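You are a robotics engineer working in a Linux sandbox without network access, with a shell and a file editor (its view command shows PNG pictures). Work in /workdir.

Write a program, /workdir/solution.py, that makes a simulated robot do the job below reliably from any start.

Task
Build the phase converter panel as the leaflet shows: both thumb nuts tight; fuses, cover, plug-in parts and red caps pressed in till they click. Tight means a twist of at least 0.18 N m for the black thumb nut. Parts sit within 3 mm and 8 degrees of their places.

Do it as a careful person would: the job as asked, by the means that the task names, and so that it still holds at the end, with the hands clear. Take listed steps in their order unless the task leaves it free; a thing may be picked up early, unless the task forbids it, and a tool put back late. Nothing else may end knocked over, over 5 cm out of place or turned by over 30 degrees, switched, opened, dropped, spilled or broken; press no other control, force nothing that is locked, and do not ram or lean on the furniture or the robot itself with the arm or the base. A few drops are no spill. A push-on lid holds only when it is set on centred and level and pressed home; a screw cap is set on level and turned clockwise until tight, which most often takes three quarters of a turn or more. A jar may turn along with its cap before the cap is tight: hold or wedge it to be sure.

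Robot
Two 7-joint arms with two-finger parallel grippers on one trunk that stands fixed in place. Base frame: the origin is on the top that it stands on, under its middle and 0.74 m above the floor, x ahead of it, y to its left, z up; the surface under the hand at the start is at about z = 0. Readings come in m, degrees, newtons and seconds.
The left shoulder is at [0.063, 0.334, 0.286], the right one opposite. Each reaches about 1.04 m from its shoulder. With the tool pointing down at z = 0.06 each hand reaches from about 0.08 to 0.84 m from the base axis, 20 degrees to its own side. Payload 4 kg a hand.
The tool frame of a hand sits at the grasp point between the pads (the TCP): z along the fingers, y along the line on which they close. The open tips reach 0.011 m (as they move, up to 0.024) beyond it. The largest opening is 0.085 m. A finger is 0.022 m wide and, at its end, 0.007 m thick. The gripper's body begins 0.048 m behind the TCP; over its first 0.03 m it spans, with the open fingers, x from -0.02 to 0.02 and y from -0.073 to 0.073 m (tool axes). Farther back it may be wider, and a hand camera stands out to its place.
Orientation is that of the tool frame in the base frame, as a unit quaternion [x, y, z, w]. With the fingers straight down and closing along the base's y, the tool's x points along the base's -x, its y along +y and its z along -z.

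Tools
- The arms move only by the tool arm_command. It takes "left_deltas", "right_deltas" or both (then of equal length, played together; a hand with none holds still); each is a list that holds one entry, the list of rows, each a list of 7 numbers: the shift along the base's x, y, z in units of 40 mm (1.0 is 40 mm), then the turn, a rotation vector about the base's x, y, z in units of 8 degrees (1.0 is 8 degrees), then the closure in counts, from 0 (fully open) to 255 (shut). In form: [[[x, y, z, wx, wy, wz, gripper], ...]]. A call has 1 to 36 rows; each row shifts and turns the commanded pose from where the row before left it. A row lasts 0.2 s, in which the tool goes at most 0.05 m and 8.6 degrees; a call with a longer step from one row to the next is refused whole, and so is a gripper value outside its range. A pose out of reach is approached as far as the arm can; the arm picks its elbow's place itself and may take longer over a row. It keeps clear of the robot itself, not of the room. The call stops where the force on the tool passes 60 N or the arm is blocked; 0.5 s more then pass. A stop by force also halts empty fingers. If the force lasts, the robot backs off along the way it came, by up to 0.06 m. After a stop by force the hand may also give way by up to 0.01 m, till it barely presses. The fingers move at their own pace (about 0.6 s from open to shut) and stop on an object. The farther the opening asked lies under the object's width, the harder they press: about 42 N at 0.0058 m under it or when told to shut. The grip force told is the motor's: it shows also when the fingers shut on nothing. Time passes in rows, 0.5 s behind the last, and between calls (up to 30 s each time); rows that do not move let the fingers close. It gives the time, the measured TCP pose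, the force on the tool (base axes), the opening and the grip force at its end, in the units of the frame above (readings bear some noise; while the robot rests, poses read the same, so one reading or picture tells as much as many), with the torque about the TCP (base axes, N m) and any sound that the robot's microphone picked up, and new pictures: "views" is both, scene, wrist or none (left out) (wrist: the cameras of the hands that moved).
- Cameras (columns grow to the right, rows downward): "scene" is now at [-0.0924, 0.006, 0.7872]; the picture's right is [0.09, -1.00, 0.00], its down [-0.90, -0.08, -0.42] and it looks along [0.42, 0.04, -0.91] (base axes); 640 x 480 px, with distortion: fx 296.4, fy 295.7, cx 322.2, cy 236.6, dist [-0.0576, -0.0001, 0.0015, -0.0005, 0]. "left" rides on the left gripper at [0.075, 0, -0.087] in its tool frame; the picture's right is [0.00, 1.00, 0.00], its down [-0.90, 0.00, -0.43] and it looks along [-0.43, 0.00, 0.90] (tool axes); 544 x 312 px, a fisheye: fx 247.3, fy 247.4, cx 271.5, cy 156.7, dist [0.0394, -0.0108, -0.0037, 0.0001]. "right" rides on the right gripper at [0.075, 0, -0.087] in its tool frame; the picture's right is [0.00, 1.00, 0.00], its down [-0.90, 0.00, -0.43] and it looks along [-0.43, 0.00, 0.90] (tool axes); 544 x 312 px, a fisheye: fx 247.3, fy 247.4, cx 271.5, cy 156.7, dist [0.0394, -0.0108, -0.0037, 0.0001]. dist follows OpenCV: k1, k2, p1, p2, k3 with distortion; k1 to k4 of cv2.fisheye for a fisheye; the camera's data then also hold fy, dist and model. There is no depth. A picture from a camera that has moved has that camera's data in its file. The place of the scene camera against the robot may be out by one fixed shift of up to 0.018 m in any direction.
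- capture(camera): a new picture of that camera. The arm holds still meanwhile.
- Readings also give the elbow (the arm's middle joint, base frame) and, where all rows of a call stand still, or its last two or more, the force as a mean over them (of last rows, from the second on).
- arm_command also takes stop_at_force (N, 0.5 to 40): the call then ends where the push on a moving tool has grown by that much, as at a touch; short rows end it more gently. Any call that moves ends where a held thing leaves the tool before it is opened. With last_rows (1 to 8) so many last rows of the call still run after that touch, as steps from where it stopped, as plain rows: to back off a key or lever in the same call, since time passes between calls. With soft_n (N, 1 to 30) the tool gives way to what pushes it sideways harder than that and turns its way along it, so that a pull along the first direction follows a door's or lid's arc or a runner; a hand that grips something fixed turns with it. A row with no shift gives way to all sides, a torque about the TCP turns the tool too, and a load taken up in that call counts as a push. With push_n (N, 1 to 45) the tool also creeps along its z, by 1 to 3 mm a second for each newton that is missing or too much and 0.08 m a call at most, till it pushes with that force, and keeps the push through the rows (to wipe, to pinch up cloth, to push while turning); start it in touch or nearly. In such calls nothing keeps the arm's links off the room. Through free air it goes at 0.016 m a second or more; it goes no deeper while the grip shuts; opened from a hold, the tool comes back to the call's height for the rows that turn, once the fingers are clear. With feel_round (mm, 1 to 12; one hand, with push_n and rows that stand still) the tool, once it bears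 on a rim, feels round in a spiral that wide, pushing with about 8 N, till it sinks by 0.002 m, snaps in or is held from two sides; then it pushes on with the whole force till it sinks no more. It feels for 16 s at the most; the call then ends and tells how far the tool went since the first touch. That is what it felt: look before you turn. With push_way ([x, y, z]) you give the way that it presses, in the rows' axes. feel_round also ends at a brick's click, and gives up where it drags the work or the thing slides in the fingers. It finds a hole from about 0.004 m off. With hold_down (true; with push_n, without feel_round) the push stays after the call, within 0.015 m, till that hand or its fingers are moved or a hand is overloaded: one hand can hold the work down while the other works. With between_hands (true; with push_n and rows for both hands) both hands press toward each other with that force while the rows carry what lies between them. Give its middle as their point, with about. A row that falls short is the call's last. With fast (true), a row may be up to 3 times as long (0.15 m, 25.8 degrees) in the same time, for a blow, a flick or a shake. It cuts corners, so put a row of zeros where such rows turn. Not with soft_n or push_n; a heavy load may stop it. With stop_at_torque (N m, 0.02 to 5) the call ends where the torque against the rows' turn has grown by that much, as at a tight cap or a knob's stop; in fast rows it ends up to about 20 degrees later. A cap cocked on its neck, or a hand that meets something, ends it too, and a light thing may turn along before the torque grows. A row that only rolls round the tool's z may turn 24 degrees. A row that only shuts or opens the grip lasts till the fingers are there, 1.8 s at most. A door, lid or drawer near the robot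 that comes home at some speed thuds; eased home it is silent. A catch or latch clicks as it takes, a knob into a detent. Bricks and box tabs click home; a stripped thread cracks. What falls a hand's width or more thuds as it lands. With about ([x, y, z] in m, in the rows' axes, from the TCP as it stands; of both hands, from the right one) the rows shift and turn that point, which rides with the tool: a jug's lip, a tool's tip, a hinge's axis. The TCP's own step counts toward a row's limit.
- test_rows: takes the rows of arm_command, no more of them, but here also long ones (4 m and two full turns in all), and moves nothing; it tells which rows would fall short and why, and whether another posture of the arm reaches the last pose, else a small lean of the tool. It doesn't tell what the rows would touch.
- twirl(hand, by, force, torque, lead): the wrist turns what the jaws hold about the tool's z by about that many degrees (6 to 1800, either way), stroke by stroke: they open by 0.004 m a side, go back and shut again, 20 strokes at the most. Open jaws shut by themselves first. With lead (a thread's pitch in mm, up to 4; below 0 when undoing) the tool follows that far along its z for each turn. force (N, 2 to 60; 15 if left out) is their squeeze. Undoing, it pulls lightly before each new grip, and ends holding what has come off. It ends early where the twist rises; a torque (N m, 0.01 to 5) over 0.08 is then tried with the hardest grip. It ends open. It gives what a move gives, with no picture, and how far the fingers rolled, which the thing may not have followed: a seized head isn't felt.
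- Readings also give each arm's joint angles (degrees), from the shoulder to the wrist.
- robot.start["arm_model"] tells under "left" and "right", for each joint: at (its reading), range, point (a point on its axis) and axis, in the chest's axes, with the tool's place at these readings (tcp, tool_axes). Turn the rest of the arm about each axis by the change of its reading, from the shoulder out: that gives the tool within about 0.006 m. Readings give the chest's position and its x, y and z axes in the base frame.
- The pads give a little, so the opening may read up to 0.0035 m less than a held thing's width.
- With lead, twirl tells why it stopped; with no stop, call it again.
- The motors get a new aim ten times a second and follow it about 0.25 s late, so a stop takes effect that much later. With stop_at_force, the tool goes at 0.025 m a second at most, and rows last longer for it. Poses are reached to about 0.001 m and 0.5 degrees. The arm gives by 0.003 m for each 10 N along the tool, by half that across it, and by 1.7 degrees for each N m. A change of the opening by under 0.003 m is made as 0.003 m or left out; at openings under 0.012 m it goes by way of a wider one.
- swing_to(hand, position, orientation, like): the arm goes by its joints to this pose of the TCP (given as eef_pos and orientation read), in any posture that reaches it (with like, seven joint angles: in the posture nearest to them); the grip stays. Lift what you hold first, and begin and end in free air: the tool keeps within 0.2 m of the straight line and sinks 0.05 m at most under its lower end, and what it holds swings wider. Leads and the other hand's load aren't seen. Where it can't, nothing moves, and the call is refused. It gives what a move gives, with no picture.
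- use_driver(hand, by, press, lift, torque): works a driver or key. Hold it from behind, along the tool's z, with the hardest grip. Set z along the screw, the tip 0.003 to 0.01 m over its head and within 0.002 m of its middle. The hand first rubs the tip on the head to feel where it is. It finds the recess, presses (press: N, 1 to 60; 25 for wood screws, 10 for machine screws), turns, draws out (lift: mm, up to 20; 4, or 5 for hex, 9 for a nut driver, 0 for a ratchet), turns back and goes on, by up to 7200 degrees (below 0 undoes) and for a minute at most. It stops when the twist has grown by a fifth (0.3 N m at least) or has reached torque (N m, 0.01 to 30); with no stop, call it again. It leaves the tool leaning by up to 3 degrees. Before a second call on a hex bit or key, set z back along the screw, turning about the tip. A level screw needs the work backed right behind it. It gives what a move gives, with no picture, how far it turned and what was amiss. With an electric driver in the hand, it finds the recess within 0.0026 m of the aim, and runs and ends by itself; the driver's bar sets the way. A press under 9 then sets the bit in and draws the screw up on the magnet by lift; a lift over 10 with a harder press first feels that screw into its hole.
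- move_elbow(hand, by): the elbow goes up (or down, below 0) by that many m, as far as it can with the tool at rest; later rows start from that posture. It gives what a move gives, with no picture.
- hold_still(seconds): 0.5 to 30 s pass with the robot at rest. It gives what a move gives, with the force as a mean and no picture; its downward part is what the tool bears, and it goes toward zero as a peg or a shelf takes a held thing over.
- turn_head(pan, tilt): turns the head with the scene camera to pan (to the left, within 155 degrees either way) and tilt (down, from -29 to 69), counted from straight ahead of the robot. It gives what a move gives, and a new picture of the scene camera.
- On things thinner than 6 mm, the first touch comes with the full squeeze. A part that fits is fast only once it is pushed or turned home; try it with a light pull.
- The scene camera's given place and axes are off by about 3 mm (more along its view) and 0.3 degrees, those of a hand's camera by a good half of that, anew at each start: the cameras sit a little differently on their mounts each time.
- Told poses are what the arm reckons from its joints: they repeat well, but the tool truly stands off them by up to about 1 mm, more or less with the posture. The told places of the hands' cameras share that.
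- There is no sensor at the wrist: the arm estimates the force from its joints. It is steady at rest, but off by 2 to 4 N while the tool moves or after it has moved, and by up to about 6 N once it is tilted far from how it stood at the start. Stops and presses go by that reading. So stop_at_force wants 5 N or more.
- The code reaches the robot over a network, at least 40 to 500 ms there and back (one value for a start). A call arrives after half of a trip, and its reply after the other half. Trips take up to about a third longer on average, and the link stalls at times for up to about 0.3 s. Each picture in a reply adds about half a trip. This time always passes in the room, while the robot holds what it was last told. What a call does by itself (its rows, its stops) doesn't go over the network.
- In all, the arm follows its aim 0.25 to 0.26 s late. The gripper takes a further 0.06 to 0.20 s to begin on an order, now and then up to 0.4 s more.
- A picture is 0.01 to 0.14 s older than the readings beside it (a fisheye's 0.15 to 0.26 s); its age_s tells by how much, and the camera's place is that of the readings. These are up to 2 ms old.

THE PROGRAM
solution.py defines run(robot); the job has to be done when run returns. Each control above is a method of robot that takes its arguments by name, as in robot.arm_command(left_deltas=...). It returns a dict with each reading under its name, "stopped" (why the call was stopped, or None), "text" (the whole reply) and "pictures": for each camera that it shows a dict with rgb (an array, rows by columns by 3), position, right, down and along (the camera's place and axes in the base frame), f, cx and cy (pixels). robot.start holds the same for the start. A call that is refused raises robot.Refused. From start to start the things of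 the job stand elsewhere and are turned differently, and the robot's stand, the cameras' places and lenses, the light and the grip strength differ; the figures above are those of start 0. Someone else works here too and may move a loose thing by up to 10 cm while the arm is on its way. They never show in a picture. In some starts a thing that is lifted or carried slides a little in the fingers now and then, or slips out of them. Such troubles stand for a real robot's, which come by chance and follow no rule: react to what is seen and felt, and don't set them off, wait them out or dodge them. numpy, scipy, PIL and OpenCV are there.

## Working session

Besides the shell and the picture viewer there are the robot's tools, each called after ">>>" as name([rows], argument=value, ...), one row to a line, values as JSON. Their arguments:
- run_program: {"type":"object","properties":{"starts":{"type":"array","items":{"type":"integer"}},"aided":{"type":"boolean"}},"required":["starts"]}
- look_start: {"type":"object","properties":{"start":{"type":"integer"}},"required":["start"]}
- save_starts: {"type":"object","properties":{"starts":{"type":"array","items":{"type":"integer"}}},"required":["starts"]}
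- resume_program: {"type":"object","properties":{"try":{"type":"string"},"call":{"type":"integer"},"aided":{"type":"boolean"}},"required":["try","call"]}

Start 0 reads:
time: 0.0
left_eef_pos: [0.4595, 0.3986, 0.3517]
left_orientation: [0.0, 1.0, 0.0, 0.0]
left_wrist_force: [0.0, 0.0, 0.0]
left_wrist_torque: [0.0, 0.0, 0.0]
left_width: 0.085
left_grasp_force: 0.1
left_joint angles: [39.7, 22.1, 73.1, 85.2, -21.1, 88.2, -147.1]
left_elbow: [0.192, 0.233, 0.6731]
right_eef_pos: [0.3645, -0.0925, 0.3388]
right_orientation: [-0.001, 1.0, -0.002, 0.0]
right_wrist_force: [0.0, 0.0, 0.0]
right_wrist_torque: [0.0, 0.0, 0.0]
right_width: 0.085
right_grasp_force: 0.1
right_joint angles: [22.2, 11.5, -19.5, 88.4, 4.1, 80.8, 138.1]
right_elbow: [0.1379, -0.3041, 0.6991]
chest position: [0.0001, 0.0, 0.2858]
chest axes: [[1.0, 0.0004, 0.0], [-0.0004, 1.0, 0.0], [0.0, 0.0, 1.0]]
head pan, tilt: [5.1, 65.2]
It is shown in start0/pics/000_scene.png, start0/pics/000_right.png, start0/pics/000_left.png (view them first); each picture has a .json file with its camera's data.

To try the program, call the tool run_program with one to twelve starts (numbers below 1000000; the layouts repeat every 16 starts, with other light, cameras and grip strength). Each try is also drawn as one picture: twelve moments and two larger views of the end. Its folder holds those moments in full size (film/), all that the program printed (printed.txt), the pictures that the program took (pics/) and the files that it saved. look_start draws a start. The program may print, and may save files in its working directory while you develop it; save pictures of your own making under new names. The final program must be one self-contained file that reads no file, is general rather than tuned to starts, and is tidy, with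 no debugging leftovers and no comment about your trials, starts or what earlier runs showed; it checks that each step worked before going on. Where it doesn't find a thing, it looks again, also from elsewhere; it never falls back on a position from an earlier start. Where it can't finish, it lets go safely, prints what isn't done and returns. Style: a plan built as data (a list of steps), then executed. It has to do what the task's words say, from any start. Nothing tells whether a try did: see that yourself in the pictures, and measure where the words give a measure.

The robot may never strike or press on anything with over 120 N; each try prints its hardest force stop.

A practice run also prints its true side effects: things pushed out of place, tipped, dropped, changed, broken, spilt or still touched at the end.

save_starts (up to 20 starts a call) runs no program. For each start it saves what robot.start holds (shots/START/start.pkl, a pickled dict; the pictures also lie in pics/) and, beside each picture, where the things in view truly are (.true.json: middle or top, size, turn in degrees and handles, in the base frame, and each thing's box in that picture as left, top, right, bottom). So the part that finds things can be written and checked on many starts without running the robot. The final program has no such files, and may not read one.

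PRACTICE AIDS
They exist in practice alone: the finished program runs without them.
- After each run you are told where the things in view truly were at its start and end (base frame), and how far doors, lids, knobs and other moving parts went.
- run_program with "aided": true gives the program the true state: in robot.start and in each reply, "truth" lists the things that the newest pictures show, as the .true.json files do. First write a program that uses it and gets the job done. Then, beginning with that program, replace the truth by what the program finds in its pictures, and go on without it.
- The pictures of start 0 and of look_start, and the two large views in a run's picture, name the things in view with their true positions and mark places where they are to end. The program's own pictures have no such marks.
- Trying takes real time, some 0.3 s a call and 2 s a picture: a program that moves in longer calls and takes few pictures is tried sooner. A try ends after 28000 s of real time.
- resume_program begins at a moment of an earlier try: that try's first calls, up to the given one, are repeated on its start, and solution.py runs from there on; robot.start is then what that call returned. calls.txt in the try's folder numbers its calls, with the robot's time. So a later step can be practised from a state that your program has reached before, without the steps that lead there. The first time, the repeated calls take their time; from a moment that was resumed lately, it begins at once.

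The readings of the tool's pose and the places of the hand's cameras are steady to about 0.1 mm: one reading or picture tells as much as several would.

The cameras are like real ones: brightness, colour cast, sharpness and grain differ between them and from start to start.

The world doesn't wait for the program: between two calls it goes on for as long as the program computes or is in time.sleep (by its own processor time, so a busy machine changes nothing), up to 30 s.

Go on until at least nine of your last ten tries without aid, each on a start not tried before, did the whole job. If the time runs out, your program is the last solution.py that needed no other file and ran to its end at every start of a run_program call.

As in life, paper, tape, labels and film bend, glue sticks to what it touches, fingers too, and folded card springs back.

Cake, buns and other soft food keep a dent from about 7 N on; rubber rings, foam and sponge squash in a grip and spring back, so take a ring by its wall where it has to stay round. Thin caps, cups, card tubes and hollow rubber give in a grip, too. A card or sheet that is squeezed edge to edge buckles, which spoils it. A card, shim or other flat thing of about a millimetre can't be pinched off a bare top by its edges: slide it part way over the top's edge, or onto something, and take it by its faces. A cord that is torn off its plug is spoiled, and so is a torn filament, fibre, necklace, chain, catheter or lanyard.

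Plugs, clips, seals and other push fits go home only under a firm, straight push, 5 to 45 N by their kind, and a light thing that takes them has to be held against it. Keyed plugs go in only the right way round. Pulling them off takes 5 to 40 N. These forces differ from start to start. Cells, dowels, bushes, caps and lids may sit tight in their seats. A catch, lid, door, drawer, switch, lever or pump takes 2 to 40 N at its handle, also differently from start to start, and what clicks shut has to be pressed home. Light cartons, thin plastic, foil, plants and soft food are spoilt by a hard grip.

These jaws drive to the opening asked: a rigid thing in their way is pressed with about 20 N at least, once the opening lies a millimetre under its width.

```bash
cd /workdir; ls -laR . | head -50; cat start0/pics/*.json; nproc; free -g; python3 -c "import cv2, numpy, scipy; print(cv2.__version__, numpy.__version__, scipy.__version__)"
```

```text
.:
total 16
drwxr-xr-x  4 agent agent 4096 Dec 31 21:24 .
drwxr-xr-x 22 root  root  4096 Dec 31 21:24 ..
drwxr-xr-x  2 agent agent 4096 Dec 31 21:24 pics
drwxr-xr-x  3 agent agent 4096 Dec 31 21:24 start0

./pics:
total 8
drwxr-xr-x 2 agent agent 4096 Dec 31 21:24 .
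drwxr-xr-x 4 agent agent 4096 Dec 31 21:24 ..

./start0:
total 12
drwxr-xr-x 3 agent agent 4096 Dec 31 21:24 .
drwxr-xr-x 4 agent agent 4096 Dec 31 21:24 ..
drwxr-xr-x 2 agent agent 4096 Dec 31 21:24 pics

./start0/pics:
total 980
drwxr-xr-x 2 agent agent   4096 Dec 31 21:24 .
drwxr-xr-x 3 agent agent   4096 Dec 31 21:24 ..
-rw-r--r-- 1 agent agent    272 Jan  1  1970 000_left.json
-rw-r--r-- 1 agent agent 249270 Jan  1  1970 000_left.png
-rw-r--r-- 1 agent agent    274 Jan  1  1970 000_right.json
-rw-r--r-- 1 agent agent 251158 Jan  1  1970 000_right.png
-rw-r--r-- 1 agent agent    274 Jan  1  1970 000_scene.json
-rw-r--r-- 1 agent agent 476708 Jan  1  1970 000_scene.png
{"position": [0.3846, 0.3987, 0.4396], "right": [0.0009, 1.0, -0.0006], "down": [0.902, -0.0005, 0.4318], "along": [0.4318, -0.0009, -0.902], "f": 247.3, "cx": 271.5, "cy": 156.7, "fy": 247.4, "dist": [0.0394, -0.0108, -0.0037, 0.0001], "model": "fisheye", "age_s": 0.208}{"position": [0.2907, -0.0918, 0.4257], "right": [-0.0016, 1.0, -0.0051], "down": [0.9021, 0.0036, 0.4316], "along": [0.4316, -0.0039, -0.9021], "f": 247.3, "cx": 271.5, "cy": 156.7, "fy": 247.4, "dist": [0.0394, -0.0108, -0.0037, 0.0001], "model": "fisheye", "age_s": 0.22}{"position": [-0.0924, 0.006, 0.7872], "right": [0.0897, -0.996, 0.0], "down": [-0.9043, -0.0815, -0.419], "along": [0.4174, 0.0376, -0.908], "f": 296.4, "cx": 322.2, "cy": 236.6, "fy": 295.7, "dist": [-0.0576, -0.0001, 0.0015, -0.0005, 0], "model": "radial", "age_s": 0.09}2
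               total        used        free      shared  buff/cache   available
Mem:               3           0           3           0           0           3
Swap:              0           0           0
4.12.0 2.3.5 1.16.1
```

View /workdir/start0/pics/000_scene.png

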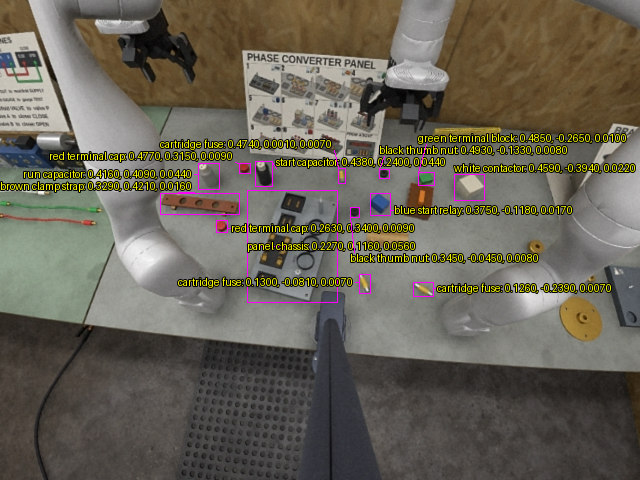

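View /workdir/start0/pics/000_right.png

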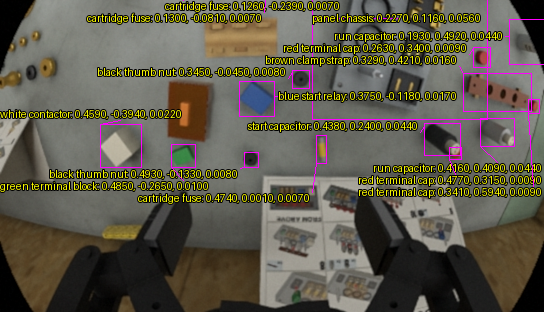

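View /workdir/start0/pics/000_left.png

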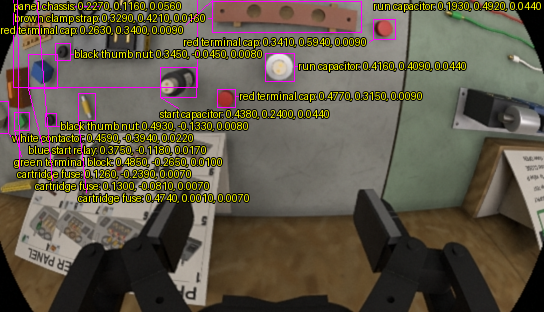

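>>> save_starts(starts=[0,1,2,3,4,5,6,7,8,9,10,11,12,13,14,15])

```text
shots/0: start.pkl, pics/000_scene.true.json, pics/000_right.true.json, pics/000_left.true.json
shots/1: start.pkl, pics/000_scene.true.json, pics/000_right.true.json, pics/000_left.true.json
shots/2: start.pkl, pics/000_scene.true.json, pics/000_right.true.json, pics/000_left.true.json
shots/3: start.pkl, pics/000_scene.true.json, pics/000_right.true.json, pics/000_left.true.json
shots/4: start.pkl, pics/000_scene.true.json, pics/000_right.true.json, pics/000_left.true.json
shots/5: start.pkl, pics/000_scene.true.json, pics/000_right.true.json, pics/000_left.true.json
shots/6: start.pkl, pics/000_scene.true.json, pics/000_right.true.json, pics/000_left.true.json
shots/7: start.pkl, pics/000_scene.true.json, pics/000_right.true.json, pics/000_left.true.json
shots/8: start.pkl, pics/000_scene.true.json, pics/000_right.true.json, pics/000_left.true.json
shots/9: start.pkl, pics/000_scene.true.json, pics/000_right.true.json, pics/000_left.true.json
shots/10: start.pkl, pics/000_scene.true.json, pics/000_right.true.json, pics/000_left.true.json
shots/11: start.pkl, pics/000_scene.true.json, pics/000_right.true.json, pics/000_left.true.json
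shots/12: start.pkl, pics/000_scene.true.json, pics/000_right.true.json, pics/000_left.true.json
shots/13: start.pkl, pics/000_scene.true.json, pics/000_right.true.json, pics/000_left.true.json
shots/14: start.pkl, pics/000_scene.true.json, pics/000_right.true.json, pics/000_left.true.json
shots/15: start.pkl, pics/000_scene.true.json, pics/000_right.true.json, pics/000_left.true.json
```

```bash
cd /workdir; ls -R shots/0; cat shots/0/pics/000_scene.true.json; echo; python3 -c "
import pickle
d=pickle.load(open('shots/0/start.pkl','rb'))
for k,v in d.items():
    if k=='pictures':
        for c,p in v.items(): print(c,{a:(b if a!='rgb' else b.shape) for a,b in p.items()})
    else: print(k,repr(v))
"
```

```text
shots/0:
pics
start.pkl

shots/0/pics:
000_left.json
000_left.png
000_left.true.json
000_right.json
000_right.png
000_right.true.json
000_scene.json
000_scene.png
000_scene.true.json
{"time_s": 0.0, "things": [{"name": "panel chassis", "centre": [0.227, 0.116, 0.056], "size": [0.3, 0.17, 0.112], "yaw": 170.0, "tilt": 0, "foot_top_z": [0.0, 0.112], "box": [247, 190, 337, 302]}, {"name": "run capacitor", "centre": [0.416, 0.409, 0.044], "size": [0.04, 0.04, 0.087], "yaw": 158.0, "tilt": 0, "foot_top_z": [0.0, 0.087], "box": [198, 163, 219, 189]}, {"name": "start capacitor", "centre": [0.438, 0.24, 0.044], "size": [0.04, 0.04, 0.087], "yaw": 170.0, "tilt": 0, "foot_top_z": [0.0, 0.087], "box": [255, 161, 272, 186]}, {"name": "run capacitor", "centre": [0.193, 0.492, 0.044], "size": [0.04, 0.04, 0.087], "yaw": 58.0, "tilt": 0, "foot_top_z": [0.0, 0.087]}, {"name": "brown clamp strap", "centre": [0.329, 0.421, 0.016], "size": [0.236, 0.036, 0.008], "yaw": -93.0, "tilt": 0, "foot_top_z": [0.012, 0.02], "box": [160, 193, 239, 214]}, {"name": "red terminal cap", "centre":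 [0.263, 0.34, 0.009], "size": [0.03, 0.03, 0.017], "yaw": -121.0, "tilt": 0, "foot_top_z": [0.0, 0.017], "box": [216, 220, 227, 232]}, {"name": "red terminal cap", "centre": [0.477, 0.315, 0.009], "size": [0.03, 0.03, 0.017], "yaw": -150.0, "tilt": 0, "foot_top_z": [0.0, 0.017], "box": [239, 163, 250, 173]}, {"name": "red terminal cap", "centre": [0.341, 0.594, 0.009], "size": [0.03, 0.03, 0.017], "yaw": -172.0, "tilt": 0, "foot_top_z": [0.0, 0.017]}, {"name": "black thumb nut", "centre": [0.345, -0.045, 0.008], "size": [0.026, 0.025, 0.016], "yaw": 164.0, "tilt": 0, "foot_top_z": [0.0, 0.016], "box": [350, 207, 359, 217]}, {"name": "black thumb nut", "centre": [0.493, -0.133, 0.008], "size": [0.026, 0.025, 0.016], "yaw": -134.0, "tilt": 0, "foot_top_z": [0.0, 0.016], "box": [379, 169, 389, 178]}, {"name": "white contactor", "centre": [0.459, -0.394, 0.022], "size": [0.044, 0.054, 0.055], "yaw": 39.0, "tilt": 90, "foot_top_z": [0.0, 0.044], "box": [454, 174, 484, 200]}, {"name": "blue start relay", "centre": [0.375, -0.118, 0.017], "size": [0.034, 0.034, 0.046], "yaw": -35.0, "tilt": 90, "foot_top_z": [0.0, 0.034], "box": [370, 193, 390, 215]}, {"name": "green terminal block", "centre": [0.485, -0.265, 0.01], "size": [0.02, 0.04, 0.028], "yaw": 127.0, "tilt": 90, "foot_top_z": [0.0, 0.02], "box": [418, 172, 434, 185]}, {"name": "cartridge fuse", "centre": [0.126, -0.239, 0.007], "size": [0.014, 0.051, 0.014], "yaw": 150.0, "tilt": 0, "foot_top_z": [0.0, 0.014], "box": [413, 282, 433, 296]}, {"name": "cartridge fuse", "centre": [0.13, -0.081, 0.007], "size": [0.014, 0.051, 0.014], "yaw": 116.0, "tilt": 0, "foot_top_z": [0.0, 0.014], "box": [359, 274, 370, 293]}, {"name": "cartridge fuse", "centre": [0.474, 0.001, 0.007], "size": [0.014, 0.051, 0.014], "yaw": -79.0, "tilt":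 0, "foot_top_z": [0.0, 0.014], "box": [338, 168, 345, 183]}]}
stopped None
text 'time: 0.0\nleft_eef_pos: [0.4595, 0.3986, 0.3517]\nleft_orientation: [0.0, 1.0, 0.0, 0.0]\nleft_wrist_force: [0.0, 0.0, 0.0]\nleft_wrist_torque: [0.0, 0.0, 0.0]\nleft_width: 0.085\nleft_grasp_force: 0.1\nleft_joint angles: [39.7, 22.1, 73.1, 85.2, -21.1, 88.2, -147.1]\nleft_elbow: [0.192, 0.233, 0.6731]\nright_eef_pos: [0.3645, -0.0925, 0.3388]\nright_orientation: [-0.001, 1.0, -0.002, 0.0]\nright_wrist_force: [0.0, 0.0, 0.0]\nright_wrist_torque: [0.0, 0.0, 0.0]\nright_width: 0.085\nright_grasp_force: 0.1\nright_joint angles: [22.2, 11.5, -19.5, 88.4, 4.1, 80.8, 138.1]\nright_elbow: [0.1379, -0.3041, 0.6991]\nchest position: [0.0001, 0.0, 0.2858]\nchest axes: [[1.0, 0.0004, 0.0], [-0.0004, 1.0, 0.0], [0.0, 0.0, 1.0]]\nhead pan, tilt: [5.1, 65.2]'
time 0.0
left_eef_pos [0.4595, 0.3986, 0.3517]
left_orientation [0.0, 1.0, 0.0, 0.0]
left_wrist_force [0.0, 0.0, 0.0]
left_wrist_torque [0.0, 0.0, 0.0]
left_width 0.085
left_grasp_force 0.1
left_joint angles [39.7, 22.1, 73.1, 85.2, -21.1, 88.2, -147.1]
left_elbow [0.192, 0.233, 0.6731]
right_eef_pos [0.3645, -0.0925, 0.3388]
right_orientation [-0.001, 1.0, -0.002, 0.0]
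right_wrist_force [0.0, 0.0, 0.0]
right_wrist_torque [0.0, 0.0, 0.0]
right_width 0.085
right_grasp_force 0.1
right_joint angles [22.2, 11.5, -19.5, 88.4, 4.1, 80.8, 138.1]
right_elbow [0.1379, -0.3041, 0.6991]
chest position [0.0001, 0.0, 0.2858]
chest axes [[1.0, 0.0004, 0.0], [-0.0004, 1.0, 0.0], [0.0, 0.0, 1.0]]
head pan, tilt [5.1, 65.2]
scene {'position': array([-0.0924,  0.006 ,  0.7872]), 'right': array([ 0.0897, -0.996 ,  0.    ]), 'down': array([-0.9043, -0.0815, -0.419 ]), 'along': array([ 0.4174,  0.0376, -0.908 ]), 'f': 296.4, 'cx': 322.2, 'cy': 236.6, 'fy': 295.7, 'dist': array([-0.0576, -0.0001,  0.0015, -0.0005,  0.    ]), 'model': 'radial', 'age_s': 0.09, 'rgb': (480, 640, 3)}
right {'position': array([ 0.2907, -0.0918,  0.4257]), 'right': array([-0.0016,  1.    , -0.0051]), 'down': array([0.9021, 0.0036, 0.4316]), 'along': array([ 0.4316, -0.0039, -0.9021]), 'f': 247.3, 'cx': 271.5, 'cy': 156.7, 'fy': 247.4, 'dist': array([ 0.0394, -0.0108, -0.0037,  0.0001]), 'model': 'fisheye', 'age_s': 0.22, 'rgb': (312, 544, 3)}
left {'position': array([0.3846, 0.3987, 0.4396]), 'right': array([ 9.e-04,  1.e+00, -6.e-04]), 'down': array([ 9.020e-01, -5.000e-04,  4.318e-01]), 'along': array([ 4.318e-01, -9.000e-04, -9.020e-01]), 'f': 247.3, 'cx': 271.5, 'cy': 156.7, 'fy': 247.4, 'dist': array([ 0.0394, -0.0108, -0.0037,  0.0001]), 'model': 'fisheye', 'age_s': 0.208, 'rgb': (312, 544, 3)}
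arm_model {'left': {'at': [39.68, 22.06, 73.14, 85.22, -21.08, 88.16, -147.05], 'range': [[-175.0, 175.0], [-126.0, 126.0], [-175.0, 175.0], [2.0, 145.0], [-175.0, 175.0], [-117.0, 117.0], [-175.0, 175.0]], 'point': [[0.06, 0.33, -0.1283], [0.0634, 0.3341, 0.0], [0.1283, 0.2886, 0.195], [0.1923, 0.2331, 0.3877], [0.3704, 0.3412, 0.3789], [0.4594, 0.3986, 0.3756], [0.4596, 0.3985, 0.2081]], 'axis': [[0.0, 0.0, -1.0], [0.6386, 0.7696, 0.0], [0.2891, -0.2398, 0.9268], [-0.4974, 0.7895, 0.3595], [0.8392, 0.543, -0.0313], [-0.5432, 0.8396, 0.0], [0.0007, 0.0004, -1.0]], 'slides': [False, False, False, False, False, False, False], 'tcp': [0.4597, 0.3986, 0.0661], 'tool_axes': [[-1.0, 0.0007, -0.0007], [0.0007, 1.0, 0.0004], [0.0007, 0.0004, -1.0]]}, 'right': {'at': [22.21, 11.55, -19.53, 88.39, 4.06, 80.84, 138.06], 'range': [[-175.0, 175.0], [-126.0, 126.0], [-175.0, 175.0], [2.0, 145.0], [-175.0, 175.0], [-117.0, 117.0], [-175.0, 175.0]], 'point': [[0.06, -0.33, -0.1283], [0.062, -0.335, 0.0], [0.1034, -0.325, 0.2062], [0.1382, -0.3043, 0.4127], [0.2869, -0.1618, 0.3796], [0.3644, -0.0917, 0.3625], [0.3644, -0.0922, 0.195]], 'axis': [[0.0, 0.0, 1.0], [-0.378, 0.9258, 0.0], [-0.1853, -0.0757, -0.9798], [-0.6596, 0.7487, 0.0669], [-0.7334, -0.6605, 0.1611], [-0.6696, 0.7427, -0.0029], [-0.0005, 0.0035, 1.0]], 'slides': [False, False, False, False, False, False, False], 'tcp': [0.3645, -0.0927, 0.053], 'tool_axes': [[-1.0, -0.0016, -0.0005], [-0.0016, 1.0, -0.0035], [0.0005, -0.0035, -1.0]]}}
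```

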